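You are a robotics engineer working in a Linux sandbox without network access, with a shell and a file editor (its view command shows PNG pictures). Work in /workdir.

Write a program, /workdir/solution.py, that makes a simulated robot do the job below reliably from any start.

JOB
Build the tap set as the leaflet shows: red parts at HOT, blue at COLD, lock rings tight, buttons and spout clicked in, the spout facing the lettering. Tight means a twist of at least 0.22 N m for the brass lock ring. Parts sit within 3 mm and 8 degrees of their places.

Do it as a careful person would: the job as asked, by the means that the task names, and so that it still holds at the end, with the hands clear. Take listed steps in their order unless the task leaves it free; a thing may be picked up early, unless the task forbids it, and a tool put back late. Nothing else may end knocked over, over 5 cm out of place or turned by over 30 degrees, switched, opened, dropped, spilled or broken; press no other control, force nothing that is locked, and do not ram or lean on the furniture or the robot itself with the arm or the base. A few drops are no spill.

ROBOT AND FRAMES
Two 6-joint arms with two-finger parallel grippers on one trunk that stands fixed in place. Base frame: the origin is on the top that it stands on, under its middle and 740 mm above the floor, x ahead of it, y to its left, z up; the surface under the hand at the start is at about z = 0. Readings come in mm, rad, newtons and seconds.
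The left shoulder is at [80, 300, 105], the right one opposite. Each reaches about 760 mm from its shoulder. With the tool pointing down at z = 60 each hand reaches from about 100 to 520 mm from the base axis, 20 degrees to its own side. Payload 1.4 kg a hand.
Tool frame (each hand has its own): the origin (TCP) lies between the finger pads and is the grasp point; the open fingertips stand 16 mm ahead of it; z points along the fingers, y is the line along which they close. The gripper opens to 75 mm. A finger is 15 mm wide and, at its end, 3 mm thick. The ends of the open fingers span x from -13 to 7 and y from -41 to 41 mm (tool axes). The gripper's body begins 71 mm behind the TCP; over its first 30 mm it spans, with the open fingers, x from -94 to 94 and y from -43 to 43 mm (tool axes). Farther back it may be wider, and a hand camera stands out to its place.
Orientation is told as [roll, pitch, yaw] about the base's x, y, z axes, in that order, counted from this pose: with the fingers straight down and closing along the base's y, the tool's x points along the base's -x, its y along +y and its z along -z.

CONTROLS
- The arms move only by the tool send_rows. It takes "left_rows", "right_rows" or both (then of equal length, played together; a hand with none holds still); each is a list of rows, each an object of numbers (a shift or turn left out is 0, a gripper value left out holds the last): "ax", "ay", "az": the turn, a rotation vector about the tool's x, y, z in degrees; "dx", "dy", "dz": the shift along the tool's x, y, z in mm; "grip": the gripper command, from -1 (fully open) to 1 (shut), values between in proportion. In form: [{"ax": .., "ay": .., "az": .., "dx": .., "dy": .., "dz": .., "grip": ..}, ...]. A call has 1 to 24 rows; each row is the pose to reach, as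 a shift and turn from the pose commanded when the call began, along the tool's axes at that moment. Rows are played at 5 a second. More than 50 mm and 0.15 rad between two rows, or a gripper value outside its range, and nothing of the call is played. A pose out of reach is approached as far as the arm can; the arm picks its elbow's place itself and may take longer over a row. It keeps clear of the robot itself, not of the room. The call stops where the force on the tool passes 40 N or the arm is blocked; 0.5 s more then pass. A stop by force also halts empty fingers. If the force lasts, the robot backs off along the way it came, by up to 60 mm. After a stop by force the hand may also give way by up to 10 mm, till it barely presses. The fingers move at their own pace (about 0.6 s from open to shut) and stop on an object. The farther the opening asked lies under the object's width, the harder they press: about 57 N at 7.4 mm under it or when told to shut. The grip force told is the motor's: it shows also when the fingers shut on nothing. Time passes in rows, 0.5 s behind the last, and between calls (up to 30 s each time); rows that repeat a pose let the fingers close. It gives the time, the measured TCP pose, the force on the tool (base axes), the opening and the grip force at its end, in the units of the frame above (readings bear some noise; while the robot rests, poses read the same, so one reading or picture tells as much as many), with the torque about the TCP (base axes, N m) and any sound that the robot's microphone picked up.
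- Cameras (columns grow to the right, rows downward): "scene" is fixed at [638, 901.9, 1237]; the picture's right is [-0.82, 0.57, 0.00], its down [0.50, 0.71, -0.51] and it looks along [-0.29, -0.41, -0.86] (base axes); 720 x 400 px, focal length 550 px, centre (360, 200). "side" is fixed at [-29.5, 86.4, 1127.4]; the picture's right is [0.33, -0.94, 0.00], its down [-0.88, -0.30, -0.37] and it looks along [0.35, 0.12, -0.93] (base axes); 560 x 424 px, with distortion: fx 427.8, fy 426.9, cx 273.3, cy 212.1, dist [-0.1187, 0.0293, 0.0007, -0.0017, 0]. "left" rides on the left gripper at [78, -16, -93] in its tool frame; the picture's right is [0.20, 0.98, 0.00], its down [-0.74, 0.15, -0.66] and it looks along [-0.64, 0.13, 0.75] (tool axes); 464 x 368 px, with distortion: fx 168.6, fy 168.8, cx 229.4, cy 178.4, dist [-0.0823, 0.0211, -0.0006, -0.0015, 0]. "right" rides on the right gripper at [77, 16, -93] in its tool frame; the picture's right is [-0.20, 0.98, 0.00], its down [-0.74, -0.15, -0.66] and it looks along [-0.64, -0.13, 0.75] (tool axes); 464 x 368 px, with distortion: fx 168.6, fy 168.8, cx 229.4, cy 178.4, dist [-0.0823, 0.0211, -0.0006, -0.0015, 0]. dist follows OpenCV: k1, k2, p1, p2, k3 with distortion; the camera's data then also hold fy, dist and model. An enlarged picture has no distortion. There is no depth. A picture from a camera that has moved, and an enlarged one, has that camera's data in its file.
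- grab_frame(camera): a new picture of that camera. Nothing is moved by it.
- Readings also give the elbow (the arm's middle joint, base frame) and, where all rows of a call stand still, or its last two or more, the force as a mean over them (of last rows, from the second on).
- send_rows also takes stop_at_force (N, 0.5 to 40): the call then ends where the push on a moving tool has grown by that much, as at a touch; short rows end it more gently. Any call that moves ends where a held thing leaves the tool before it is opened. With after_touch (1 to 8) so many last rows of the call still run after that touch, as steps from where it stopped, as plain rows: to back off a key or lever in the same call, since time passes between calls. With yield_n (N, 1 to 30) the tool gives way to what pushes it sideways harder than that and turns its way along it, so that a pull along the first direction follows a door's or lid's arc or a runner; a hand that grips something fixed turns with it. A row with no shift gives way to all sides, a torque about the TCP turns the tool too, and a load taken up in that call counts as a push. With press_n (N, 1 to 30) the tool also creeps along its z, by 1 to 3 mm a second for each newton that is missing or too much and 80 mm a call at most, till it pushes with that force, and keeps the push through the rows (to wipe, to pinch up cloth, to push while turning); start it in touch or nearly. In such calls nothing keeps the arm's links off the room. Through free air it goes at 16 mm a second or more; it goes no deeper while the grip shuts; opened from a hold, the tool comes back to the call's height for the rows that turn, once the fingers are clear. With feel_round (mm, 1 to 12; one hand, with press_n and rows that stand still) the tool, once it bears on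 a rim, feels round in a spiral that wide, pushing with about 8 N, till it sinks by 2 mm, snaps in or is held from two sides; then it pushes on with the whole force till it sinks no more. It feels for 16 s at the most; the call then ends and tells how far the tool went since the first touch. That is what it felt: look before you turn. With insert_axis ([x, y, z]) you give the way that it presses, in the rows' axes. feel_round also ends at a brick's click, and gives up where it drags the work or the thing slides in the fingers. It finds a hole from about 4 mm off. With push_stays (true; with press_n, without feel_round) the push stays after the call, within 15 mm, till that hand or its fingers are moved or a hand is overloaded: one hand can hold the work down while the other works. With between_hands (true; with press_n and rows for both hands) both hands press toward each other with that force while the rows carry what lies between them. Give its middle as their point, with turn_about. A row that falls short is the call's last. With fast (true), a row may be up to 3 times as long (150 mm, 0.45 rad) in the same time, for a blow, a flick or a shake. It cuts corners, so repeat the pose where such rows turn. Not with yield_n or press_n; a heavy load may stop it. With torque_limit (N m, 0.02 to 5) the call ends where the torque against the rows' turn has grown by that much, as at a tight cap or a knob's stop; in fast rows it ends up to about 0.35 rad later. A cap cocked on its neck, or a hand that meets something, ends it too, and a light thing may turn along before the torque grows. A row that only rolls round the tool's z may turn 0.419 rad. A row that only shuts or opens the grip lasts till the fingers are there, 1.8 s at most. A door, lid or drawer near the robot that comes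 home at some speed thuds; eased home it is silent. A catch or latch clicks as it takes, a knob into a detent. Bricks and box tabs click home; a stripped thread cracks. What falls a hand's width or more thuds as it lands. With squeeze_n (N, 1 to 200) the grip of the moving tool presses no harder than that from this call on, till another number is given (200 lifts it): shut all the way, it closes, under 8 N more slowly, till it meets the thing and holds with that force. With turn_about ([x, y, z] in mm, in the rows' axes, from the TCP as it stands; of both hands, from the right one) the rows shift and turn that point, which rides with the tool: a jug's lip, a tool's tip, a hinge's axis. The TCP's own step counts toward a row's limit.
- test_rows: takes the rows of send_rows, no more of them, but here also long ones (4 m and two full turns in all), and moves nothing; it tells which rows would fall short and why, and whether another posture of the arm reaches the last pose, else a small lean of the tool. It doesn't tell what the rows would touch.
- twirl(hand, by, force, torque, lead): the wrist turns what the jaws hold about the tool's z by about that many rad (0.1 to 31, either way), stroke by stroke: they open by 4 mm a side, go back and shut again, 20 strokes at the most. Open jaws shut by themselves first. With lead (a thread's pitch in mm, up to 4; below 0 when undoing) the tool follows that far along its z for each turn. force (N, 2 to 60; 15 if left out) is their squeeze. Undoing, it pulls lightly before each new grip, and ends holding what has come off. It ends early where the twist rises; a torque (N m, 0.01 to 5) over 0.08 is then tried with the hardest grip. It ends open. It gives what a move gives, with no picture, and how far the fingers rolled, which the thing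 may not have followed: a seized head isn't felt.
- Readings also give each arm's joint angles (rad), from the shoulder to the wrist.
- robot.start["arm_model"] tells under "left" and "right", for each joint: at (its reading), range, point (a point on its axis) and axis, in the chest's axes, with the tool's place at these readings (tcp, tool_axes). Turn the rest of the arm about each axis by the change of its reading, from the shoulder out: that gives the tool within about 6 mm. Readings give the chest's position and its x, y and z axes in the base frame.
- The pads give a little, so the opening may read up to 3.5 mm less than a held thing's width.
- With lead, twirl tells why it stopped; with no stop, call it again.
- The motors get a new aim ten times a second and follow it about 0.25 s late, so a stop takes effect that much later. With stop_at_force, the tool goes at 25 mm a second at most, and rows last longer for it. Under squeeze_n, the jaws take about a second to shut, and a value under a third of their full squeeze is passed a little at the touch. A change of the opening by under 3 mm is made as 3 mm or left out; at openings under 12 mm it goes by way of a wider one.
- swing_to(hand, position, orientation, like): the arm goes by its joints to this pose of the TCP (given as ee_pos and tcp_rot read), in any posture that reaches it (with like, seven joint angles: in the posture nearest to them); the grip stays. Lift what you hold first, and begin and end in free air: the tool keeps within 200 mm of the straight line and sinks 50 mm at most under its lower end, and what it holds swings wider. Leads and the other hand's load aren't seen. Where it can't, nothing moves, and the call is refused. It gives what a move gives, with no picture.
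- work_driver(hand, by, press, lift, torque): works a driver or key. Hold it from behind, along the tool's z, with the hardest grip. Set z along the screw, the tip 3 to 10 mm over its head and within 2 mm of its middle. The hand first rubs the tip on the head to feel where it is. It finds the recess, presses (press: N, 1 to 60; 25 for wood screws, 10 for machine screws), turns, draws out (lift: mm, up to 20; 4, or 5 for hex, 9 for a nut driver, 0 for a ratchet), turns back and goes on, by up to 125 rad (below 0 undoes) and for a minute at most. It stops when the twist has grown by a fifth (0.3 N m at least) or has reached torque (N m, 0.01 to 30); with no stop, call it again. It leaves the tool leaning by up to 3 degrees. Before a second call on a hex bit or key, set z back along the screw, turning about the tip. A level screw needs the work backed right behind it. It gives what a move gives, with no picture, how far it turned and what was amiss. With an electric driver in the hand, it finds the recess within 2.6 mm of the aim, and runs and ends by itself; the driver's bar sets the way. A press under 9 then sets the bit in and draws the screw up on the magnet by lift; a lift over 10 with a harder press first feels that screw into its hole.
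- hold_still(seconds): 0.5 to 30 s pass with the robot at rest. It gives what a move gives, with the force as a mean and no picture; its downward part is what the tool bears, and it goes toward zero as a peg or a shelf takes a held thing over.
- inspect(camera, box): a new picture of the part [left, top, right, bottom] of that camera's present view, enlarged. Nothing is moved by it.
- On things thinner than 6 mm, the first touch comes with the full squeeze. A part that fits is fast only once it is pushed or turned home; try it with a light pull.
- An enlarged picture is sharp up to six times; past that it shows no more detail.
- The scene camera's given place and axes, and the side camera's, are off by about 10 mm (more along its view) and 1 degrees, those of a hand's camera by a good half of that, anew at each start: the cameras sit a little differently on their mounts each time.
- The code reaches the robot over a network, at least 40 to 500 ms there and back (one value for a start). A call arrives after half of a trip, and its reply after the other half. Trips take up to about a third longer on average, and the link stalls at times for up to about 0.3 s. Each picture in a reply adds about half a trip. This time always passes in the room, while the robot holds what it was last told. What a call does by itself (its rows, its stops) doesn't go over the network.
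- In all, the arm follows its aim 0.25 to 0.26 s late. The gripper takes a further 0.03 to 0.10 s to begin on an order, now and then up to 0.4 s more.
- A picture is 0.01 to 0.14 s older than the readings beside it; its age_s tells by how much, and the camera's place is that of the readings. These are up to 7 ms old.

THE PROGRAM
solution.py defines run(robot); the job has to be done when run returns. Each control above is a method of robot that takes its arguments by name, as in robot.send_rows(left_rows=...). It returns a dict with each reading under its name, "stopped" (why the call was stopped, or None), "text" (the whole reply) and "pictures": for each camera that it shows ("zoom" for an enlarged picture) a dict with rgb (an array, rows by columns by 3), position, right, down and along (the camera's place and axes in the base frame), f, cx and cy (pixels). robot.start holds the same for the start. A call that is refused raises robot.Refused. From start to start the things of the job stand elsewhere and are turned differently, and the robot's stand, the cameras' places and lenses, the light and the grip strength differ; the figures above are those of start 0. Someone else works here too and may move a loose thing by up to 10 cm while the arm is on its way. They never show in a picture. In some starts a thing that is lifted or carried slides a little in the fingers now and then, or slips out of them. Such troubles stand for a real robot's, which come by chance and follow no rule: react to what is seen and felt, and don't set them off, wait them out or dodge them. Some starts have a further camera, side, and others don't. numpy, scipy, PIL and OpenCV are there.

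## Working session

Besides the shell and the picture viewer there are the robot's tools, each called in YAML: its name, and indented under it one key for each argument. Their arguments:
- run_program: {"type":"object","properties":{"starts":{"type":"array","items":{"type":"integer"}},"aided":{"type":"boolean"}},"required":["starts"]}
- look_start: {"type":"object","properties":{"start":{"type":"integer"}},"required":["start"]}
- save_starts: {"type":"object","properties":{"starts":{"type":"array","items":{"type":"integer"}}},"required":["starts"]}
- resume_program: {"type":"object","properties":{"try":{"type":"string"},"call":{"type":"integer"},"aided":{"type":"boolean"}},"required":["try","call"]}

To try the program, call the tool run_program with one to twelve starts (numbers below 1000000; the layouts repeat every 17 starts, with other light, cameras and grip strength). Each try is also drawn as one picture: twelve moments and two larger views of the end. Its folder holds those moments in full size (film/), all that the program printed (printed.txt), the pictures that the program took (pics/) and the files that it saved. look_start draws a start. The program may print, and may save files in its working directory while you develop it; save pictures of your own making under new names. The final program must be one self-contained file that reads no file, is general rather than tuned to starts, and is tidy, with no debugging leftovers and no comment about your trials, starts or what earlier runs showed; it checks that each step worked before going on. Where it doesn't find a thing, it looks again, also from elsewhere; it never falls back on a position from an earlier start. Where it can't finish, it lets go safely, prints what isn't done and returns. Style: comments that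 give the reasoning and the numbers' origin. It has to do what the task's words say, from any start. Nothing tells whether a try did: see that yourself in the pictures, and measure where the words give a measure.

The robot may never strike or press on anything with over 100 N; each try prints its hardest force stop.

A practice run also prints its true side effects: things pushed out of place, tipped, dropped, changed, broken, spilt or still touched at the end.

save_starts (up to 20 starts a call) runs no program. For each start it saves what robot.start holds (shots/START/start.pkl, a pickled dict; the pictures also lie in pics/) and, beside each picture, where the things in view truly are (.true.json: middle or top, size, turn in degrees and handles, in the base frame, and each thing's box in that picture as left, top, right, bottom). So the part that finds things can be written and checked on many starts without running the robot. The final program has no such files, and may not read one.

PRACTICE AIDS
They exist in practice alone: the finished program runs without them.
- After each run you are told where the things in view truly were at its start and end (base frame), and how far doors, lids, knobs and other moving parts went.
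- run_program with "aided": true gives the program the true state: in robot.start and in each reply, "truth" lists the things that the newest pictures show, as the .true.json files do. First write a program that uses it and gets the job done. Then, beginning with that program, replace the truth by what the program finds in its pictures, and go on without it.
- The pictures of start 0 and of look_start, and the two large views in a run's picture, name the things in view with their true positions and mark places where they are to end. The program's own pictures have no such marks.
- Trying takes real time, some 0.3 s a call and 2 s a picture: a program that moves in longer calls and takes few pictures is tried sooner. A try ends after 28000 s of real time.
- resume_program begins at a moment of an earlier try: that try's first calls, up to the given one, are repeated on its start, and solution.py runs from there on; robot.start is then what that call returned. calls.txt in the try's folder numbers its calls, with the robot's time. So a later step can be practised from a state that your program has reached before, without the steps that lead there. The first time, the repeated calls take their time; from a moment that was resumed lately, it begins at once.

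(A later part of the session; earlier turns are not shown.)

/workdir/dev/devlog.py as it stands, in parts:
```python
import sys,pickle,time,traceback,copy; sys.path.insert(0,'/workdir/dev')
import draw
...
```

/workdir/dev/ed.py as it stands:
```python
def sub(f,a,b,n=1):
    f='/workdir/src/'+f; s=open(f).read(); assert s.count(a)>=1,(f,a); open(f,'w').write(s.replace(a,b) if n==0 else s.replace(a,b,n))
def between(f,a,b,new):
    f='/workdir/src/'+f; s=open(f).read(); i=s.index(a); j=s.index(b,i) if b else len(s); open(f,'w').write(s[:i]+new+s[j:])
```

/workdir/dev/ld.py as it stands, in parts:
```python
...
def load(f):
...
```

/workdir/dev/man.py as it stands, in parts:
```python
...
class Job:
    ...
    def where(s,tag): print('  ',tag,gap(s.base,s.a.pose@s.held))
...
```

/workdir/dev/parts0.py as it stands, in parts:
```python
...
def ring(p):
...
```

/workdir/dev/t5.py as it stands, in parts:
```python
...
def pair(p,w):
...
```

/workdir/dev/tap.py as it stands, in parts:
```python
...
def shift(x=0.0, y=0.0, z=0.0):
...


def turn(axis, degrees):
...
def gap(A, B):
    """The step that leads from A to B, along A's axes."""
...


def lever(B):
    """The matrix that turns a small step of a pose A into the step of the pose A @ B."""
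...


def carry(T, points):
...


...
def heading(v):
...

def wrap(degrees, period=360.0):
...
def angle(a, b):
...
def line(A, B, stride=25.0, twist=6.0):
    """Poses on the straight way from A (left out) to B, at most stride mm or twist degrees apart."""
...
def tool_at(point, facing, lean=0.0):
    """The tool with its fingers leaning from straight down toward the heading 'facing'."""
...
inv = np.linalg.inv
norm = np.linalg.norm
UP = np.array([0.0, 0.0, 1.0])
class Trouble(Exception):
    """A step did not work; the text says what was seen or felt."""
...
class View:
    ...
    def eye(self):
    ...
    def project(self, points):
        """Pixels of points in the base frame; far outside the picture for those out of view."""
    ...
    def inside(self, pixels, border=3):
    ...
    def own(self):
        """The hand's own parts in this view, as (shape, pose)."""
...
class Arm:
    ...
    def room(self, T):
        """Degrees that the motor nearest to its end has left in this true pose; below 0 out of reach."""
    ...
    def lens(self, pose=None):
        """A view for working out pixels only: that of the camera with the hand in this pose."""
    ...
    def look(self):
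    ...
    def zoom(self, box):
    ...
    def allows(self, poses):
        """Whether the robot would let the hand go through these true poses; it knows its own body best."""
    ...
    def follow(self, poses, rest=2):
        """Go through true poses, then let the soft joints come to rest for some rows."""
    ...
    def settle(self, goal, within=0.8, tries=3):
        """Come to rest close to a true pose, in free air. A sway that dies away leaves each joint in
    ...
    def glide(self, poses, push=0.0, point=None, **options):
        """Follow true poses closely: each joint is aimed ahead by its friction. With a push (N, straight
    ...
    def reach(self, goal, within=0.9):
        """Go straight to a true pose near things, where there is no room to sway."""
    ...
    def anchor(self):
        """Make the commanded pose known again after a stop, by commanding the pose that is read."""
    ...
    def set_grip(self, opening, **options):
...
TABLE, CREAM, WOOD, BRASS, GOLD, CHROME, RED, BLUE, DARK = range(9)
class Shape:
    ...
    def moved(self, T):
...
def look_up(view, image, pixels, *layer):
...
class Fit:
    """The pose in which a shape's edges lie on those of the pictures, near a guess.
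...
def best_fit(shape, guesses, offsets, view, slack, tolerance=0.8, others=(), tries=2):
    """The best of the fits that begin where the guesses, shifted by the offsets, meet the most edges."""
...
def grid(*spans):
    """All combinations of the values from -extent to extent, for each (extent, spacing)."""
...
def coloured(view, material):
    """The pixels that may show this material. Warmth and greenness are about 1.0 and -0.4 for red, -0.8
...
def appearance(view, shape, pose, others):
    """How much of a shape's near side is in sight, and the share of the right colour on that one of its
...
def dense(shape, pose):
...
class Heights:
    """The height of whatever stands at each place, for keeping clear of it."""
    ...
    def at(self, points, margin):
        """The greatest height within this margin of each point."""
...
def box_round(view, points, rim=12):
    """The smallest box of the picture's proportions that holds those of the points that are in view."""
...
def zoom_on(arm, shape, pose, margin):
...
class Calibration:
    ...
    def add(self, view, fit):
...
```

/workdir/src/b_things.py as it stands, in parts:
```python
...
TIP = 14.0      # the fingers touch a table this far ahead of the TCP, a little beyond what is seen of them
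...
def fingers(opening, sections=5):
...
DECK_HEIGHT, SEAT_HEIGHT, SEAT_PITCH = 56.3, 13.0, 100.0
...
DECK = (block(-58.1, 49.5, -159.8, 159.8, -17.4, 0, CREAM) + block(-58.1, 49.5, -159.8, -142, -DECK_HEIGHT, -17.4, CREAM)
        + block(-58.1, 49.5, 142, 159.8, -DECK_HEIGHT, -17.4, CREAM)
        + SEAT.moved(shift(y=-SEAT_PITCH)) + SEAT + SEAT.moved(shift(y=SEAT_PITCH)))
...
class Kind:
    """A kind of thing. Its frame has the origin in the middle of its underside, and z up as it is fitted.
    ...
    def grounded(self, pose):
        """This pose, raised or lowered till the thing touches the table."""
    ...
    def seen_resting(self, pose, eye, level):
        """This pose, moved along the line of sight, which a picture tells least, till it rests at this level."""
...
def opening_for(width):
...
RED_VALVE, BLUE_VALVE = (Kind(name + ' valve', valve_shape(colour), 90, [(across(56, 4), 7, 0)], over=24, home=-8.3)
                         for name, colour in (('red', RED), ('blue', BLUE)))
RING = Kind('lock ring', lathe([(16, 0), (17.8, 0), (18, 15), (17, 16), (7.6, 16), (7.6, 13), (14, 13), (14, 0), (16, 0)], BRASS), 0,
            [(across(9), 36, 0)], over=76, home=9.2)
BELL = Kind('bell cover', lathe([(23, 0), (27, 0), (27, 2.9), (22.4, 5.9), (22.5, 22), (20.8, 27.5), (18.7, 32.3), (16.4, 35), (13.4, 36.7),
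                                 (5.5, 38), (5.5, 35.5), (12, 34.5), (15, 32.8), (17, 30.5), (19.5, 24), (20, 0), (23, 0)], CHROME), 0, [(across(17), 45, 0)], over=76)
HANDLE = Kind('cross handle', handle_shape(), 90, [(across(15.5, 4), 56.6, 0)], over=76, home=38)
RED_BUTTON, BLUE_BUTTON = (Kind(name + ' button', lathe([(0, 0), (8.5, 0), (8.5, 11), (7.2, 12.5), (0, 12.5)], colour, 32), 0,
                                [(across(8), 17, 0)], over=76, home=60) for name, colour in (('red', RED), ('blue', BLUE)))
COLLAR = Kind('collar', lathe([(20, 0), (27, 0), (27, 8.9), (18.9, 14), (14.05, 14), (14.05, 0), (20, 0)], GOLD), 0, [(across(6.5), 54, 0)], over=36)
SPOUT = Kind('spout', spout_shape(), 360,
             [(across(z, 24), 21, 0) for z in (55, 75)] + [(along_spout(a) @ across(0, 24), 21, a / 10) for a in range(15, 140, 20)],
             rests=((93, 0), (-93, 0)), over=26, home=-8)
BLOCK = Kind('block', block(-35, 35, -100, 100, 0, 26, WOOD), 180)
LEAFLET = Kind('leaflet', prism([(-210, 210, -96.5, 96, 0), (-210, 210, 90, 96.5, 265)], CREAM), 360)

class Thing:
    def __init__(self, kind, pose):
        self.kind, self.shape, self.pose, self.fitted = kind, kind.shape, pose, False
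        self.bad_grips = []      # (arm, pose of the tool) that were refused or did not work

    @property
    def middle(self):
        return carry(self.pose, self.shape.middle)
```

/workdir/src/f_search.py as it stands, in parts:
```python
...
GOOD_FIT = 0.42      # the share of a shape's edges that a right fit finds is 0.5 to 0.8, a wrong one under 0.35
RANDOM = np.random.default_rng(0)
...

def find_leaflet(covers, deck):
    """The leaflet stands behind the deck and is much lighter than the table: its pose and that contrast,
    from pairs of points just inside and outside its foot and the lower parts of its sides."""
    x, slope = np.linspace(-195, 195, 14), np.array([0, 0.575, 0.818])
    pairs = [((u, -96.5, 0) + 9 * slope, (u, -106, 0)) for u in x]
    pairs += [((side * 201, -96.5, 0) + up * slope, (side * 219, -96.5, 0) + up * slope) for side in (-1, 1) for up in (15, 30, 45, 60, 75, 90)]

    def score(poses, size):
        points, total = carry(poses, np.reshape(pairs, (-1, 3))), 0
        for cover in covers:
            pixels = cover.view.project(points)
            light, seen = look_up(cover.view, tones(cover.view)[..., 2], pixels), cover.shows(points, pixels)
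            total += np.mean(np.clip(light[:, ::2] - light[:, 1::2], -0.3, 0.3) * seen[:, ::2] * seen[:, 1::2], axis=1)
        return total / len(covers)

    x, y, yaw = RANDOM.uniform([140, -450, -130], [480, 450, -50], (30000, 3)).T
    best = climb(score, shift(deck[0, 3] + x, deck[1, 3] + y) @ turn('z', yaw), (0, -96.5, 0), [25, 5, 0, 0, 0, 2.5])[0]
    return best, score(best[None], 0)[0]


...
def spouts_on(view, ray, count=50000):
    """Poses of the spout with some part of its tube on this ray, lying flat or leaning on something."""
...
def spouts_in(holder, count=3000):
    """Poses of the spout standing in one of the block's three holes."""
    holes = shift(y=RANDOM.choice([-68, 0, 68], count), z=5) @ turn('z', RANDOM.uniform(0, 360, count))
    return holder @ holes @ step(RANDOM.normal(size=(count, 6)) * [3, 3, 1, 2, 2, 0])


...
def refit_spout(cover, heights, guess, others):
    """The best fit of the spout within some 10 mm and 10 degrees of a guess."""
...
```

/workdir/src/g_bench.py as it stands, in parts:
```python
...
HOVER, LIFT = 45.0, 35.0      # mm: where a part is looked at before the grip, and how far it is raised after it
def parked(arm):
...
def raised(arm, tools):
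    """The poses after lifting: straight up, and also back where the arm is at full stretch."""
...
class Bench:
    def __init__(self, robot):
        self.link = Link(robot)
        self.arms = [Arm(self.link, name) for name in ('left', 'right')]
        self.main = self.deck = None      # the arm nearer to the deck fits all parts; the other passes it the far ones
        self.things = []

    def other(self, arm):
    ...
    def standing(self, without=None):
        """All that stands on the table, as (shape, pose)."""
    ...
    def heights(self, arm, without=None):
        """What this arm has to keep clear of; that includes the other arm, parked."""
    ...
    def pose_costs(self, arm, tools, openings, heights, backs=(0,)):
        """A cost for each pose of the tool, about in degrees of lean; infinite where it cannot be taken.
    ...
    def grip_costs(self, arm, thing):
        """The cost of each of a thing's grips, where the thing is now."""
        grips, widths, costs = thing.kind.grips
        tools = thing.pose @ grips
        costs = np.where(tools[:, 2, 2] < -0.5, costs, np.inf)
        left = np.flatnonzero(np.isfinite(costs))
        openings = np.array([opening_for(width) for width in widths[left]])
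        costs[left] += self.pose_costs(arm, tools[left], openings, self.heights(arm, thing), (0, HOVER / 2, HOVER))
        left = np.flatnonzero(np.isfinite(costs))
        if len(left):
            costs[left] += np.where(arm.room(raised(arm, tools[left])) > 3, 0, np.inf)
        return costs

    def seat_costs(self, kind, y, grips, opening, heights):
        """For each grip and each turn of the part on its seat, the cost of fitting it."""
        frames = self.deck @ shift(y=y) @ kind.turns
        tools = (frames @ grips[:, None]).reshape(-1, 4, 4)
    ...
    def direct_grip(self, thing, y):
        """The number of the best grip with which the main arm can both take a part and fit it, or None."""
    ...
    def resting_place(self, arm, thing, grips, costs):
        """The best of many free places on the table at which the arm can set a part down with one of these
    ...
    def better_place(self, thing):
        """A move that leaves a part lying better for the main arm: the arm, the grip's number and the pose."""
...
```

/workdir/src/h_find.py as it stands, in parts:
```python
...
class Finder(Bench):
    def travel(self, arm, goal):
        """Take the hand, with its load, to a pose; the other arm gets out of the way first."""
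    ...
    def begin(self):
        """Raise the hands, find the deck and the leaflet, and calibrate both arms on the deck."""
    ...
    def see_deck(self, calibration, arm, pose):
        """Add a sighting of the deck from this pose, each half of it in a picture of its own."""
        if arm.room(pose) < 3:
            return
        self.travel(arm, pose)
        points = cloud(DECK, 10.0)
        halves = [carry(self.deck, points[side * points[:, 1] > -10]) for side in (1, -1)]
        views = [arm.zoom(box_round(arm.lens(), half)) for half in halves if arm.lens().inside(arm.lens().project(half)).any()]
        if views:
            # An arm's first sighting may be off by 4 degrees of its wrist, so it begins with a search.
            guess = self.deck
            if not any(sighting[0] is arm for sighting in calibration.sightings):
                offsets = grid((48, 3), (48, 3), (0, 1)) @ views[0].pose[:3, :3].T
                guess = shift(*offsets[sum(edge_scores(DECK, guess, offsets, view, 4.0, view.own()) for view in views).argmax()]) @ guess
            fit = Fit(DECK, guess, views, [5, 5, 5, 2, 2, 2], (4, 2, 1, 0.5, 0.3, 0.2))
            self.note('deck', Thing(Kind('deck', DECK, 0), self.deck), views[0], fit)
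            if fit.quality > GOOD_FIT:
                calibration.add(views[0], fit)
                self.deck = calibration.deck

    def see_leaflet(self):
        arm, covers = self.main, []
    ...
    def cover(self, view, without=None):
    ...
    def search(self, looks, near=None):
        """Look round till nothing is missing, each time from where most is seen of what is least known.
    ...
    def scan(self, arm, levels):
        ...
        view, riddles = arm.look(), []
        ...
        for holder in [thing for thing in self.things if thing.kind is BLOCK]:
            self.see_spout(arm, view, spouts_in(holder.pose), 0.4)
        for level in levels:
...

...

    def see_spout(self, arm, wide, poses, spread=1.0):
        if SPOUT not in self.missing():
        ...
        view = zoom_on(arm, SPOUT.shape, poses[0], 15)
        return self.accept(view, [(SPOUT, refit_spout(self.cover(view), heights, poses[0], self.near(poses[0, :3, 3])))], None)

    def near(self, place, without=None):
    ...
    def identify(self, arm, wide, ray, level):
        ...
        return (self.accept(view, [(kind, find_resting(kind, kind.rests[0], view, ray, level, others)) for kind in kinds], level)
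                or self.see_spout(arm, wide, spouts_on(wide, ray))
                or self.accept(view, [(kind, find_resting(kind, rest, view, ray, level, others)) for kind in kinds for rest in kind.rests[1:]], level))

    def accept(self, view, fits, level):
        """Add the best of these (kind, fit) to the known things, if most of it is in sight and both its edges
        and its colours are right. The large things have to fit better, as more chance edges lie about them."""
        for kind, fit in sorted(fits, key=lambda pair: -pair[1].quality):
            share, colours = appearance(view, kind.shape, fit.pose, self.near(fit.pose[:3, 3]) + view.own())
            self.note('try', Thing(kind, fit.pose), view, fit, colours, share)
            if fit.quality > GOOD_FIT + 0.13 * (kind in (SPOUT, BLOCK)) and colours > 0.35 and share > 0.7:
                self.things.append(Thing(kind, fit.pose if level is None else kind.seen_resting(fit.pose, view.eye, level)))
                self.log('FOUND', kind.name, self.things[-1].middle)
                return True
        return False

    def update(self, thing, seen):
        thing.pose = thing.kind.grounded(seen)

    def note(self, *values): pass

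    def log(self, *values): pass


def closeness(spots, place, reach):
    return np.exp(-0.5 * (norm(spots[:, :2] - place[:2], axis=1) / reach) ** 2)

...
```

View /workdir/view/a.png

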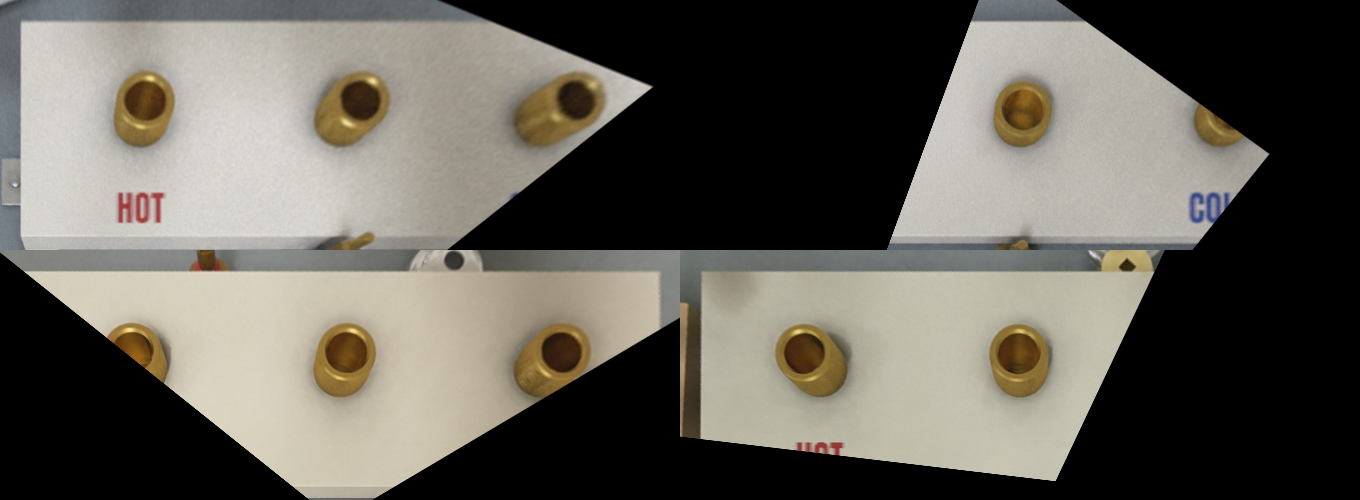

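```bash
cd /workdir && cat > /tmp/e1.py <<'E'
import sys; sys.path.insert(0,'/workdir/dev')
from ed import *
# --- finder
sub('h_find.py',"""            if fit.quality > GOOD_FIT:
                calibration.add(views[0], fit)
                self.deck = calibration.deck
""","""            if fit.quality > GOOD_FIT:
                calibration.add(views[0], fit)
                self.deck = calibration.deck
                self.hot_side += sum(lettering(view, fit.pose) for view in views)
""")
sub('h_find.py',"self.see_spout(arm, view, spouts_in(holder.pose), 0.4)","self.see_spout(arm, view, spouts_in(holder.pose), HOLE_FLOOR, 0.4)")
sub('h_find.py',"def see_spout(self, arm, wide, poses, spread=1.0):","def see_spout(self, arm, wide, poses, level, spread=1.0):")
sub('h_find.py',"self.near(poses[0, :3, 3])))], None)","self.near(poses[0, :3, 3])))], level)")
sub('h_find.py',"self.see_spout(arm, wide, spouts_on(wide, ray))","self.see_spout(arm, wide, spouts_on(wide, ray), 0.0)")
between('h_find.py',"    def accept(self","    def note(self",'''    def accept(self, view, fits, level):
        """Add the best of these (kind, fit) to the known things, if both its edges and its colours are right.
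        It has to fit better if much of it is hidden, or if it is large, as more chance edges lie about it then."""
        for kind, fit in sorted(fits, key=lambda pair: -pair[1].quality):
            share, colours = appearance(view, kind.shape, fit.pose, self.near(fit.pose[:3, 3]) + view.own())
            self.note('try', Thing(kind, fit.pose), view, fit, colours, share)
            if fit.quality > GOOD_FIT + 0.13 * (kind in (SPOUT, BLOCK) or share < 0.7) and colours > 0.3 and share > 0.4:
                self.things.append(Thing(kind, kind.seen_resting(fit.pose, view.eye, level)))
                self.log('FOUND', kind.name, self.things[-1].middle)
                return True
        return False

    def loose(self, kind, seat):
        """The part of this kind to be fitted next: the one nearest to its seat."""
        for looks in (0, 12):
            self.search(looks)
            found = [thing for thing in self.things if thing.kind is kind and not thing.fitted]
            if found:
                return min(found, key=lambda thing: norm(thing.middle - seat[:3, 3]))
        raise Trouble('no loose %s is found' % kind.name)

''')
sub('f_search.py',"def find_leaflet(",'''def lettering(view, deck):
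    """Above 0 if the lettering in front of the outer seats is red toward the deck's +y and blue toward its -y."""
    marks, total = grid((8, 1), (12, 1), (0, 1)) + [-44, 0, 0], 0
    for side in (1, -1):
        pixels = view.project(carry(deck @ shift(y=side * SEAT_PITCH), marks))
        red, blue = (np.sum(look_up(view, coloured(view, colour), pixels) * view.inside(pixels)) for colour in (RED, BLUE))
        total += side * (red - blue)
    return total


def find_leaflet(''')
sub('f_search.py',"shift(y=RANDOM.choice([-68, 0, 68], count), z=5)","shift(y=RANDOM.choice([-68, 0, 68], count), z=HOLE_FLOOR)")
sub('b_things.py',"LEAFLET = Kind(","HOLE_FLOOR = 5.0      # mm over the table, in the block's holes\nLEAFLET = Kind(")
sub('b_things.py',"""        self.kind, self.shape, self.pose, self.fitted = kind, kind.shape, pose, False
        self.bad_grips = []      # (arm, pose of the tool) that were refused or did not work
""","""        self.kind, self.shape, self.pose, self.fitted = kind, kind.shape, pose, False

    def move_to(self, seen):
        \"\"\"Take the place and turn of this pose, but stay on the same support: a picture tells heights worst.\"\"\"
        self.pose = shift(z=self.pose[2, 3] - self.kind.grounded(self.pose)[2, 3]) @ self.kind.grounded(seen)
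""")
sub('g_bench.py',"""        self.things = []
""","""        self.things, self.hot_side = [], 0
        self.busy = None           # the arm at work and the part that it deals with
        self.failed_grips = []     # (arm, pose of the tool)
""")
sub('g_bench.py',"""            costs[left] += np.where(arm.room(raised(arm, tools[left])) > 3, 0, np.inf)
        return costs
""","""            costs[left] += np.where(arm.room(raised(arm, tools[left])) > 3, 0, np.inf)
            for failed in [tool for owner, tool in self.failed_grips if owner is arm]:
                apart = gap(failed, tools[left])
                costs[left] += 80 * np.exp(-(norm(apart[:, :3], axis=1) / 20) ** 2 - (norm(apart[:, 3:], axis=1) / 30) ** 2)
        return costs
""")
E
python3 /tmp/e1.py; cat > src/i_work.py <<'E'
# ----------------------------------------------------------------------------------------------
# Taking parts and setting them down
# ----------------------------------------------------------------------------------------------

FULL_GRIP = 200


class Picker(Finder):

    def pinpoint(self, arm, thing, span=14):
        """A thing's pose as this arm's camera sees it from close by. Moves are aimed at this pose, so the
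        calibration's remaining errors drop out."""
        view, others = zoom_on(arm, thing.shape, thing.pose, span), self.near(thing.middle, thing)
        about = shift(*thing.middle)
        upright = abs(thing.pose[2, 2]) > 0.99
        yaws = {0: [0], 90: np.arange(-40, 45, 10)}.get(thing.kind.period if upright else 360, [-8, -4, 0, 4, 8])
        guesses = about @ turn('z', yaws) @ inv(about) @ thing.pose
        tilt = 1.0 if upright and thing.kind is not SPOUT else 3.0
        fit = best_fit(thing.shape, guesses, grid((span, 1), (span, 1), (0, 1)), view, [3, 3, 3, tilt, tilt, 5], others=others)
        if thing.kind is SPOUT and fit.quality < 0.65:      # it may lean at any angle
            second = refit_spout(self.cover(view, thing), Heights(self.standing(thing)), thing.pose, others)
            fit = max(fit, Fit(SPOUT.shape, second.pose, [view], [3] * 6, others=others), key=lambda fit: fit.quality)
        self.note('seen', thing, view, fit)
        if fit.quality < GOOD_FIT:
            raise Trouble('the %s is not where it was' % thing.kind.name)
        return fit.pose

    def look_in_hand(self, arm):
        """Measure how the part sits in the fingers: it may have slid along the pads or turned between them."""
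        thing = arm.load
        if not holds(arm):
            raise Trouble('the %s is not in the fingers' % thing.kind.name)
        view = zoom_on(arm, thing.shape, arm.pose @ arm.held, 8)
        pinch = shift(z=TIP / 2)
        to_part = lever(inv(pinch) @ arm.held)
        slack = inv(to_part @ np.diag([3, 0.7, 3, 1.5, 5, 3]) ** 2 @ to_part.T)
        for pitches, span in (([0], 3), (np.arange(-30, 31, 5), 12)):
            guesses = view.hand @ pinch @ turn('y', pitches) @ inv(pinch) @ arm.held
            fit = best_fit(thing.shape, guesses, grid((span, 1), (0, 1), (span, 1)) @ view.hand[:3, :3].T, view, slack)
            if fit.quality > GOOD_FIT + 0.08:
                break
        self.note('held', thing, view, fit)
        if fit.quality < GOOD_FIT:
            raise Trouble('the %s is not seen in the fingers' % thing.kind.name)
        arm.held = inv(view.hand) @ fit.pose

    def go_over(self, arm, thing, number):
        """Bring the open fingers to a grip's doorstep, and look. The grip counts as failed till it is made."""
        grip, width = (values[number] for values in thing.kind.grips[:2])
        self.busy = arm, thing
        self.failed_grips.append((arm, thing.pose @ grip))
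        self.log('grip', arm.name, thing.kind.name, thing.middle, 'lean', angle((thing.pose @ grip)[:3, 2], -UP))
        arm.set_grip(opening_for(width))
        self.travel(arm, thing.pose @ grip @ shift(z=-HOVER))
        return self.pinpoint(arm, thing)

    def close_on(self, arm, thing, seen, number):
        """From close by, go to a grip on a thing at the pose where it was seen, and shut the fingers."""
        grip, width = (values[number] for values in thing.kind.grips[:2])
        goal = seen @ grip
        if not arm.allows([goal, raised(arm, goal)]):
            raise Trouble('the arm cannot reach that grip on the %s' % thing.kind.name)
        arm.settle(goal @ shift(z=-HOVER + 10), 1.5, 2)
        arm.reach(goal)
        if norm(gap(goal, arm.pose)[:3]) > 4:
            raise Trouble('the fingers met something on their way to the %s' % thing.kind.name)
        arm.held = inv(arm.pose) @ seen
        arm.held[1, 3] = inv(grip)[1, 3]      # the fingers draw it to their middle
        arm.set_grip(0, squeeze_n=FULL_GRIP)
        if not width - 4 < arm.opening < width + 2.5:      # the pads give by up to 3.5 mm
            raise Trouble('the fingers shut to %.0f mm on the %s' % (arm.opening, thing.kind.name))
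        arm.load = thing
        self.failed_grips.pop()

    def take(self, arm, thing, number):
        """Take a part and lift it. False if it turns out to lie so differently that the grip needs thinking over."""
        seen = self.go_over(arm, thing, number)
        change = gap(thing.pose @ thing.kind.grips[0][number], seen @ thing.kind.grips[0][number])
        thing.move_to(seen)
        if norm(change[:3]) > 9 or norm(change[3:]) > 7:
            self.failed_grips.pop()
            return False
        self.close_on(arm, thing, seen, number)
        self.lift(arm)
        self.look_in_hand(arm)
        return True

    def lift(self, arm):
        """Raise the part in the fingers; one on a seat or in the block rises straight till it is free."""
        thing = arm.load
        lowest = dense(thing.shape, arm.pose @ arm.held)
        buried = np.max(Heights(self.standing()).at(lowest, 0) - lowest[:, 2])
        if buried > LIFT - 8:
            arm.glide(line(arm.pose, shift(z=buried + 8 - LIFT) @ arm.pose, 7.0))
        arm.glide(line(arm.pose, raised(arm, arm.pose), 7.0))

    def let_go(self, arm, back=25.0):
        """Open the fingers with no strain left in the arm, and draw them back."""
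        arm.glide([arm.pose])
        if arm.load:
            arm.load.pose, arm.load = arm.pose @ arm.held, None
        arm.set_grip(opening_for(arm.opening))
        arm.glide(line(arm.pose, arm.pose @ shift(z=-back), 9.0))

    def set_down(self, arm, pose, look=True):
        """Set the part in the fingers on the table. The table is felt for, since its height is known to 4 mm only."""
        thing = arm.load
        self.travel(arm, shift(z=LIFT) @ pose @ inv(arm.held))
        if look:
            self.look_in_hand(arm)
            arm.reach(shift(z=8) @ pose @ inv(arm.held), 2.0)
        self.lower(arm, pose, -8.0, 3.0)
        self.let_go(arm, HOVER)
        thing.pose = thing.kind.grounded(thing.pose)

    def lower(self, arm, frame, bottom, stride=6.0):
        """Lower the part in the fingers over the frame, a stride at a time, which presses with some 4 N at
        most. Returns its height over the frame when it has reached the bottom or stopped sinking."""
        height = height_over(frame, arm)
        while height > bottom + 0.7:
            before = height
            arm.glide(shift(z=np.linspace(height, max(height - stride, bottom), 3)[1:]) @ frame @ inv(arm.held), push=[0, 1.5])
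            height = height_over(frame, arm)
            if before - height < 0.8:
                break
        return height

    def fetch(self, kind, y):
        """Get a part of this kind into the main hand with a grip that can fit it. A part that lies too far,
        on its side or hemmed in is first moved, by either hand, to where it lies better."""
        for _ in range(8):
            thing = self.loose(kind, self.deck @ shift(y=y))
            number = self.direct_grip(thing, y)
            if number is not None:
                if self.take(self.main, thing, number):
                    return thing
            else:
                arm, number, pose = self.better_place(thing)
                self.log('move to', pose[:3, 3], angle(pose[:3, 2], UP))
                if self.take(arm, thing, number):
                    self.set_down(arm, pose)
        raise Trouble('no grip on the %s lets it be fitted' % kind.name)


def holds(arm):
    return arm.opening > arm.load.kind.grips[1].min() - 4


def height_over(frame, arm):
    return (arm.pose @ arm.held)[2, 3] - frame[2, 3]
E
cat > src/j_fit.py <<'E'
# ----------------------------------------------------------------------------------------------
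# Fitting
# ----------------------------------------------------------------------------------------------

TIGHT, RING_TIGHT = 0.22, 4.5      # N m, as the job asks; mm of a tight ring over the deck


class Fitter(Picker):

    def look_at_seat(self, y):
        """A seat's frame as the main arm's camera sees it, from the deck and what is fitted there."""
        arm, seat = self.main, self.deck @ shift(y=y)
        here = [thing for thing in self.things if thing.fitted and abs(gap(seat, thing.pose)[1]) < 50]
        shape = sum((thing.shape.moved(inv(seat) @ thing.pose) for thing in here), DECK.moved(shift(y=-y)))
        view = arm.zoom(box_round(arm.lens(), carry(seat, [*grid((58, 58), (45, 45), (0, 1)), (0, 0, 68)]), 2))
        others = [(thing.shape, arm.pose @ arm.held if thing is arm.load else thing.pose) for thing in self.things if thing not in here]
        fit = Fit(shape, seat, [view], [2, 2, 1.5, 0.4, 0.4, 0.4], (2.5, 1.5, 0.8, 0.4, 0.2), others)
        self.note('seat', Thing(Kind('seat', shape, 0), seat), view, fit)
        if fit.quality < GOOD_FIT:
            raise Trouble('the seat is not seen clearly')
        return fit.pose

    def insert(self, y, deep_enough):
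        """Bring the part in the main hand onto its seat, till it is this high over the deck or lower.
        Returns the frame of the seat, turned as the part is."""
        arm, kind = self.main, self.main.load.kind
        for _ in range(4):
            costs = self.seat_costs(kind, y, inv(arm.held)[None], opening_for(arm.opening), self.heights(arm))[0]
            if not np.isfinite(costs.min()):
                raise Trouble('the %s sits too badly in the fingers to be fitted' % kind.name)
            turned = kind.turns[costs.argmin()]
            over = self.deck @ shift(y=y, z=kind.over) @ turned @ inv(arm.held)
            if norm(gap(arm.pose, over)[:3]) > 15:
                self.travel(arm, over)
            arm.settle(over, 1.5, 2)
            self.look_in_hand(arm)
            frame = self.look_at_seat(y) @ turned
            arm.reach(shift(z=kind.over - 4) @ frame @ inv(arm.held), 0.6)
            for radius in (1.5, 2.5, 3.5, None):
                height = self.lower(arm, frame, kind.home - 2)
                self.log('low', gap(frame, arm.pose @ arm.held))
                if height < deep_enough:
                    return frame
                if radius:
                    self.wiggle(frame, height, radius)
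            arm.glide(line(arm.pose, shift(z=kind.over - height) @ arm.pose, 7.0))
        raise Trouble('the %s does not go onto its seat' % kind.name)

    def wiggle(self, frame, height, radius):
        """Rub the part round on what it has caught on, with a light push, so that a chamfer leads it in."""
        arm, k = self.main, np.arange(1, 21)
        swell = np.minimum(np.minimum(k, 20 - k) / 4, 1)
        rounds = shift(radius * swell * np.cos(k * np.pi / 4), radius * swell * np.sin(k * np.pi / 4), height - 1)
        twists = turn('z', (arm.load.kind is HANDLE) * 2.5 * radius * swell * np.sin(k * np.pi / 3))
        arm.glide(frame @ rounds @ twists @ inv(arm.held), push=3.0)

    def press(self, frame, forces):
        """Push the part in the fingers straight down its seat, harder and harder till it clicks, and let go."""
        arm, tool = self.main, self.main.pose
        for force in forces:
            if 'snap' in self.link.sounds:
                break
            arm.glide([tool] * 2, push=[force - 2, force], point=frame[:3, 3])
            self.log('press', force, self.link.readings[arm.name + '_ft_force'], gap(frame, arm.pose @ arm.held))
        self.let_go(arm, HOVER)
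        if 'snap' not in self.link.sounds:
            raise Trouble('no click is heard')

    def confirm(self, thing, y, home):
        """Check that a part that has been let go sits at its place. The limits are those of the job, less
        about the error of the measurement."""
        thing.pose = self.pinpoint(self.main, thing, 4)
        turns = thing.kind.turns if thing.kind is not SPOUT else np.eye(4)[None]
        errors = gap(shift(z=home) @ self.look_at_seat(y) @ turns, thing.pose)
        best = norm(errors[:, 3:], axis=1).argmin()
        self.log('confirm', errors[best])
        if norm(errors[best, :2]) > 2.8 or abs(errors[best, 2]) > 2.5 or norm(errors[best, 3:5 + bool(thing.kind.period)]) > 6:
            raise Trouble('the %s does not sit at its place' % thing.kind.name)
        thing.pose, thing.fitted = self.deck @ shift(y=y, z=home) @ turns[best], True

    def seated(self, kind, y, deep_enough):
        """The part of this kind that an earlier attempt has left on this seat, if there is one."""
        for thing in self.things:
            place = gap(self.deck @ shift(y=y), thing.pose)
            if thing.kind is kind and norm(place[:2]) < 6 and place[2] < deep_enough and thing.pose[2, 2] > 0.98:
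                return thing

    def fit_plain(self, kind, y):
        thing = self.fetch(kind, y)
        self.insert(y, kind.home + 3)
        self.let_go(self.main)
        self.confirm(thing, y, kind.home)

    def fit_button(self, kind, y):
        thing = self.fetch(kind, y)
        self.press(self.insert(y, kind.home + 4.5), (6, 10, 14, 19, 25))
        self.confirm(thing, y, kind.home)

    def fit_ring(self, kind, y):
        thing = self.fetch(kind, y)
        frame = self.insert(y, kind.home + 3)
        self.let_go(self.main, 4.0)
        self.tighten(thing, frame)
        self.main.reach(self.main.pose @ shift(z=-25), 2.0)
        self.confirm(thing, y, RING_TIGHT)

    def tighten(self, ring, seat):
        """Screw a ring down in strokes about its own axis, then draw it tight by the wrist's torque."""
        arm = self.main
        facings = heading(seat[:3, 3] - arm.base) + np.arange(64, -65, -8)      # clockwise from above
        tools = tool_at(np.tile(carry(seat, [0, 0, RING.home + 2 + TIP]), (len(facings), 1)), facings)
        free = np.isfinite(self.pose_costs(arm, tools, 50, self.heights(arm, ring)))
        stroke = max(np.split(np.arange(len(tools)), np.flatnonzero(np.diff(free)) + 1), key=lambda run: free[run].sum())
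        if free[stroke].sum() < 4:
            raise Trouble('there is no room to turn the lock ring')
        tools, turned = tools[stroke], 0.0
        arm.set_grip(50)
        for _ in range(int(6 * 360 / (8 * len(tools) - 8))):      # the thread has a little over three turns
            sunk = shift(z=-min(turned / 360 * 1.5, RING.home - RING_TIGHT))      # its pitch is 1.5 mm
            about = shift(*seat[:3, 3])
            back = wrap(heading(-tools[0, :3, 0]) - heading(-arm.pose[:3, 0]))
            arm.follow(about @ turn('z', np.linspace(-back, 0, int(abs(back) / 8) + 2)[1:]) @ inv(about) @ sunk @ tools[0], 0)
            arm.reach(sunk @ tools[0], 1.5)
            arm.set_grip(0, squeeze_n=22)      # with this squeeze the pads slip before the thread is strained
            try:
                arm.glide(sunk @ tools[1:], push=2.0, torque_limit=0.2)
                turned += 8 * len(tools) - 8
                self.log('stroke', turned, self.link.readings[arm.name + '_torque'], arm.opening)
            except Stopped:
                self.log('stroke stopped', turned, self.link.readings[arm.name + '_torque'])
                arm.set_grip(50)
                arm.reach(sunk @ tools[len(tools) // 3], 1.0)
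                if self.draw_tight(sunk @ tools[len(tools) // 3]):
                    ring.pose = seat @ shift(z=RING_TIGHT)
                    return
            arm.set_grip(50)
        raise Trouble('the lock ring does not get tight')

    def draw_tight(self, tool):
        """With the full grip, turn on by small steps till the twist is twice what is asked for, which leaves
        room for the wrist's friction of up to 0.1 N m in the reading."""
        arm, tight = self.main, False
        arm.set_grip(0, squeeze_n=FULL_GRIP)
        for degrees in np.arange(2, 31, 2):
            arm.glide([tool @ turn('z', degrees)])
            twist = self.link.readings[arm.name + '_torque'][2]
            self.log('tight', degrees, twist)
            tight = twist > 2 * TIGHT
            if tight:
                break
        arm.glide([arm.pose])
        arm.set_grip(50)
        return tight

    def fit_spout(self, kind, y):
        """The spout is first stood in its seat, facing any way. It is then taken from above, turned to the
        lettering and pushed home right over its spigot."""
        arm, spout = self.main, self.seated(kind, y, SEAT_HEIGHT - 5)
        if not spout:
            spout = self.fetch(kind, y)
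            self.insert(y, SEAT_HEIGHT - 7)
            self.let_go(arm, HOVER)
        grips, widths, _ = kind.grips
        for _ in range(4):
            seat = self.deck @ shift(z=spout.pose[2, 3] - DECK_HEIGHT)
            yaw = heading((inv(seat) @ spout.pose)[:3, 0])
            costs = self.grip_costs(arm, spout) + 0.8 * norm(grips[:, :2, 3], axis=1)
            order = np.argsort(costs)[:min(np.isfinite(costs).sum(), 60)]
            if not len(order):
                raise Trouble('the spout cannot be taken on its seat')
            yaws = np.linspace(yaw, 0, int(abs(yaw) / 6) + 2)
            tools = (seat @ turn('z', yaws) @ grips[order, None]).reshape(-1, 4, 4)
            ways = self.pose_costs(arm, tools, opening_for(widths[0]), self.heights(arm, spout), (0, HOVER)).reshape(len(order), -1)
            steps = np.cumprod(np.isfinite(ways), axis=1).sum(axis=1)
            best = np.argmin(costs[order] + 100 * (len(yaws) - steps))
            self.log('turn spout', yaw, steps[best], len(yaws), grips[order[best], :3, 3])
            spout.pose = self.go_over(arm, spout, order[best])
            self.close_on(arm, spout, spout.pose, order[best])
            self.look_in_hand(arm)
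            frame = self.look_at_seat(y)
            height = height_over(frame, arm)
            arm.glide(frame @ shift(z=height) @ turn('z', yaws[:steps[best]]) @ inv(arm.held))
            if steps[best] == len(yaws):
                arm.reach(frame @ shift(z=height) @ inv(arm.held))
                self.press(frame, (8, 13, 18, 23, 28, 33))
                return self.confirm(spout, y, kind.home)
            self.let_go(arm, HOVER)
        raise Trouble('the spout cannot be turned to the lettering')

    # -- the job

    def recover(self):
        """After a mishap: get the hand free and empty, and find the part that it was dealing with again."""
        for arm in self.arms:
            arm.anchor()
        if not self.busy:
            return
        (arm, thing), self.busy = self.busy, None
        if arm.load and holds(arm):
            self.lift(arm)
            pose = self.resting_place(arm, thing, inv(arm.held)[None], np.zeros(1))[2]
            self.set_down(arm, pose, look=False)
        else:
            self.let_go(arm, HOVER)
        self.things.remove(thing)
        self.search(8, thing.middle)

    def attempt(self, step, kind, y):
        self.link.sounds = ''
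        for _ in range(6):
            try:
                self.log('STEP', kind.name, y)
                step(kind, y)
                self.busy = None
                return
            except Trouble as trouble:
                print('%s: %s; trying again' % (kind.name, trouble))
                self.log('TROUBLE', trouble)
                self.recover()
        raise Trouble('the %s is not fitted' % kind.name)

    def build(self):
        self.begin()
        self.search(14)
        if not self.hot_side:
            raise Trouble('the lettering is not seen')
        hot = SEAT_PITCH * np.sign(self.hot_side)
        self.log('hot', self.hot_side)
        steps = [(self.fit_plain, RED_VALVE, hot), (self.fit_plain, BLUE_VALVE, -hot)]
        steps += [(step, kind, y) for step, kind in ((self.fit_ring, RING), (self.fit_plain, BELL), (self.fit_plain, HANDLE)) for y in (hot, -hot)]
        steps += [(self.fit_button, RED_BUTTON, hot), (self.fit_button, BLUE_BUTTON, -hot), (self.fit_plain, COLLAR, 0.0), (self.fit_spout, SPOUT, 0.0)]
        for step in steps:
            self.attempt(*step)
        self.travel(self.main, parked(self.main))
E
cat > solution.py <<'E'
import sys; sys.path.insert(0,'/workdir/dev')
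from devlog import *
class J(Dev,Fitter): pass
@guarded
def run(robot):
    j=J(robot); j.build()
    j.log('END',time.process_time()); print('DONE')
E
python3 dev/build.py && python3 -c "import sys; sys.path.insert(0,'dev'); import tap"
```

```text
(no output)
```

run_program:
  starts: [0,5,7,2]

```text
start 0: the program ran to its end; ended at 670 s after 379 calls; force stops 0; side effects: none; picture: runs/026_start0/film.png
truly, at the start (base frame, mm): red valve middle [408.0, 296.0, 38.0], turned -75.0 degrees; silver bell cover middle [196.0, 299.0, 19.0], turned 8.0 degrees; gold cross handle middle [221.0, -167.0, 11.0], turned -112.0 degrees; blue valve middle [121.0, 463.0, 38.0], turned 43.0 degrees; silver bell cover middle [314.0, -90.0, 19.0], turned 147.0 degrees; gold cross handle middle [223.0, -69.0, 11.0], turned -10.0 degrees; gold spout collar middle [613.0, 480.0, 7.0], turned 3.0 degrees; brass lock ring middle [361.0, 613.0, 8.0], turned 37.0 degrees; red button middle [118.0, 378.0, 6.0], turned 78.0 degrees; brass lock ring middle [233.0, 543.0, 8.0], turned -80.0 degrees; blue button middle [121.0, 122.0, 6.0], turned -175.0 degrees; silver spout middle [406.0, 413.0, 14.0], turned 96.0 degrees; valve block middle [294.0, 455.0, 13.0], turned -90.0 degrees; tap set leaflet middle [560.0, 102.0, 133.0], turned -88.0 degrees
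truly, at the end (base frame, mm): red valve middle [289.0, 300.0, 86.0], turned -90.0 degrees; silver bell cover middle [196.0, 299.0, 19.0], turned 8.0 degrees; gold cross handle middle [221.0, -167.0, 11.0], turned -112.0 degrees; blue valve middle [288.0, 100.0, 86.0], turned 0.0 degrees; silver bell cover middle [314.0, -90.0, 19.0], turned 147.0 degrees; gold cross handle middle [223.0, -69.0, 11.0], turned -10.0 degrees; gold spout collar middle [613.0, 480.0, 7.0], turned 3.0 degrees; brass lock ring middle [289.0, 100.0, 69.0], turned -62.0 degrees; red button middle [118.0, 378.0, 6.0], turned 78.0 degrees; brass lock ring middle [289.0, 300.0, 69.0], turned -156.0 degrees; blue button middle [121.0, 122.0, 6.0], turned -175.0 degrees; silver spout middle [406.0, 413.0, 14.0], turned 96.0 degrees; valve block middle [294.0, 455.0, 13.0], turned -90.0 degrees; tap set leaflet middle [560.0, 102.0, 133.0], turned -88.0 degrees
bell cover: the left arm stopped: out of reach; trying again
bell cover: neither hand can take the bell cover where it lies; trying again
bell cover: neither hand can take the bell cover where it lies; trying again
bell cover: neither hand can take the bell cover where it lies; trying again
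bell cover: neither hand can take the bell cover where it lies; trying again
bell cover: neither hand can take the bell cover where it lies; trying again
CRASH

start 5: the program ran to its end; ended at 203 s after 145 calls; force stops 0; side effects: none; picture: runs/026_start5/film.png
truly, at the start (base frame, mm): red valve middle [218.0, -254.0, 38.0], turned 57.0 degrees; silver bell cover middle [461.0, -582.0, 19.0], turned -175.0 degrees; gold cross handle middle [427.0, -686.0, 11.0], turned 18.0 degrees; blue valve middle [272.0, -299.0, 38.0], turned 105.0 degrees; silver bell cover middle [295.0, -681.0, 19.0], turned 1.0 degrees; gold cross handle middle [119.0, -426.0, 11.0], turned 139.0 degrees; gold spout collar middle [491.0, 47.0, 7.0], turned 152.0 degrees; brass lock ring middle [121.0, 89.0, 8.0], turned 89.0 degrees; red button middle [209.0, -193.0, 6.0], turned -142.0 degrees; brass lock ring middle [292.0, 103.0, 8.0], turned -18.0 degrees; blue button middle [266.0, -226.0, 6.0], turned -48.0 degrees; silver spout middle [361.0, -78.0, 72.0], turned -10.0 degrees; tap set leaflet middle [609.0, -268.0, 133.0], turned -69.0 degrees; valve block middle [304.0, -27.0, 13.0], turned -100.0 degrees
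truly, at the end (base frame, mm): red valve middle [339.0, -200.0, 86.0], turned 2.0 degrees; silver bell cover middle [461.0, -582.0, 19.0], turned -175.0 degrees; gold cross handle middle [427.0, -686.0, 11.0], turned 18.0 degrees; blue valve middle [272.0, -299.0, 38.0], turned 105.0 degrees; silver bell cover middle [295.0, -681.0, 19.0], turned 1.0 degrees; gold cross handle middle [119.0, -426.0, 11.0], turned 139.0 degrees; gold spout collar middle [491.0, 47.0, 7.0], turned 152.0 degrees; brass lock ring middle [121.0, 89.0, 8.0], turned 89.0 degrees; red button middle [209.0, -193.0, 6.0], turned -142.0 degrees; brass lock ring middle [292.0, 103.0, 8.0], turned -18.0 degrees; blue button middle [266.0, -226.0, 6.0], turned -48.0 degrees; silver spout middle [361.0, -78.0, 72.0], turned -10.0 degrees; valve block middle [304.0, -27.0, 13.0], turned -100.0 degrees; tap set leaflet middle [609.0, -268.0, 133.0], turned -69.0 degrees
blue valve: neither hand can take the blue valve where it lies; trying again
blue valve: neither hand can take the blue valve where it lies; trying again
blue valve: neither hand can take the blue valve where it lies; trying again
blue valve: neither hand can take the blue valve where it lies; trying again
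blue valve: neither hand can take the blue valve where it lies; trying again
blue valve: neither hand can take the blue valve where it lies; trying again
CRASH

start 7: the program ran to its end; ended at 273 s after 168 calls; force stops 0; side effects: none; picture: runs/026_start7/film.png
truly, at the start (base frame, mm): red valve middle [66.0, 52.0, 38.0], turned -21.0 degrees; silver bell cover middle [126.0, -414.0, 19.0], turned 122.0 degrees; gold cross handle middle [334.0, -548.0, 11.0], turned 21.0 degrees; blue valve middle [406.0, -97.0, 38.0], turned -8.0 degrees; silver bell cover middle [307.0, -425.0, 19.0], turned 89.0 degrees; gold cross handle middle [173.0, -558.0, 11.0], turned -122.0 degrees; gold spout collar middle [458.0, 190.0, 7.0], turned -56.0 degrees; brass lock ring middle [136.0, 197.0, 8.0], turned 158.0 degrees; red button middle [234.0, -130.0, 6.0], turned 33.0 degrees; brass lock ring middle [264.0, 146.0, 8.0], turned 131.0 degrees; blue button middle [172.0, -178.0, 6.0], turned 95.0 degrees; silver spout middle [435.0, 53.0, 31.0], turned 35.0 degrees; tap set leaflet middle [578.0, -172.0, 133.0], turned -88.0 degrees; valve block middle [344.0, 55.0, 13.0], turned -91.0 degrees
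truly, at the end (base frame, mm): red valve middle [339.0, -100.0, 86.0], turned -177.0 degrees; silver bell cover middle [126.0, -414.0, 19.0], turned 122.0 degrees; gold cross handle middle [334.0, -548.0, 11.0], turned 21.0 degrees; blue valve middle [339.0, -300.0, 86.0], turned -1.0 degrees; silver bell cover middle [307.0, -425.0, 19.0], turned 89.0 degrees; gold cross handle middle [173.0, -558.0, 11.0], turned -122.0 degrees; gold spout collar middle [458.0, 190.0, 7.0], turned -56.0 degrees; brass lock ring middle [136.0, 197.0, 8.0], turned 158.0 degrees; red button middle [234.0, -130.0, 6.0], turned 33.0 degrees; brass lock ring middle [264.0, 146.0, 8.0], turned 131.0 degrees; blue button middle [172.0, -178.0, 6.0], turned 95.0 degrees; silver spout middle [435.0, 53.0, 31.0], turned 35.0 degrees; valve block middle [344.0, 55.0, 13.0], turned -91.0 degrees; tap set leaflet middle [578.0, -172.0, 133.0], turned -88.0 degrees
  r = _umath_linalg.det(a, signature=signature)
CRASH

start 2: the program ran to its end; ended at 453 s after 329 calls; force stops 0; side effects: none; picture: runs/026_start2/film.png
truly, at the start (base frame, mm): red valve middle [414.0, -231.0, 38.0], turned 102.0 degrees; silver bell cover middle [412.0, -366.0, 19.0], turned 167.0 degrees; gold cross handle middle [357.0, -628.0, 11.0], turned -65.0 degrees; blue valve middle [547.0, -23.0, 38.0], turned 53.0 degrees; silver bell cover middle [209.0, -473.0, 19.0], turned -22.0 degrees; gold cross handle middle [325.0, -510.0, 11.0], turned 129.0 degrees; gold spout collar middle [439.0, 106.0, 7.0], turned 33.0 degrees; brass lock ring middle [158.0, 73.0, 8.0], turned 178.0 degrees; red button middle [121.0, -145.0, 6.0], turned -156.0 degrees; brass lock ring middle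 [329.0, 184.0, 8.0], turned -18.0 degrees; blue button middle [182.0, -374.0, 6.0], turned 32.0 degrees; silver spout middle [348.0, -60.0, 25.0], turned -60.0 degrees; valve block middle [252.0, -11.0, 13.0], turned -86.0 degrees; tap set leaflet middle [591.0, -320.0, 133.0], turned -91.0 degrees
truly, at the end (base frame, mm): red valve middle [339.0, -200.0, 86.0], turned 89.0 degrees; silver bell cover middle [412.0, -366.0, 19.0], turned 167.0 degrees; gold cross handle middle [357.0, -628.0, 11.0], turned -65.0 degrees; blue valve middle [547.0, -23.0, 38.0], turned 53.0 degrees; silver bell cover middle [209.0, -473.0, 19.0], turned -22.0 degrees; gold cross handle middle [325.0, -510.0, 11.0], turned 129.0 degrees; gold spout collar middle [439.0, 106.0, 7.0], turned 33.0 degrees; brass lock ring middle [158.0, 73.0, 8.0], turned 178.0 degrees; red button middle [121.0, -145.0, 6.0], turned -156.0 degrees; brass lock ring middle [329.0, 184.0, 8.0], turned -18.0 degrees; blue button middle [182.0, -374.0, 6.0], turned 32.0 degrees; silver spout middle [348.0, -60.0, 25.0], turned -60.0 degrees; valve block middle [252.0, -11.0, 13.0], turned -86.0 degrees; tap set leaflet middle [591.0, -320.0, 133.0], turned -91.0 degrees
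blue valve: no grip on the blue valve lets it be fitted; trying again
blue valve: no grip on the blue valve lets it be fitted; trying again
blue valve: no grip on the blue valve lets it be fitted; trying again
blue valve: no grip on the blue valve lets it be fitted; trying again
blue valve: no grip on the blue valve lets it be fitted; trying again
blue valve: no grip on the blue valve lets it be fitted; trying again
CRASH
```

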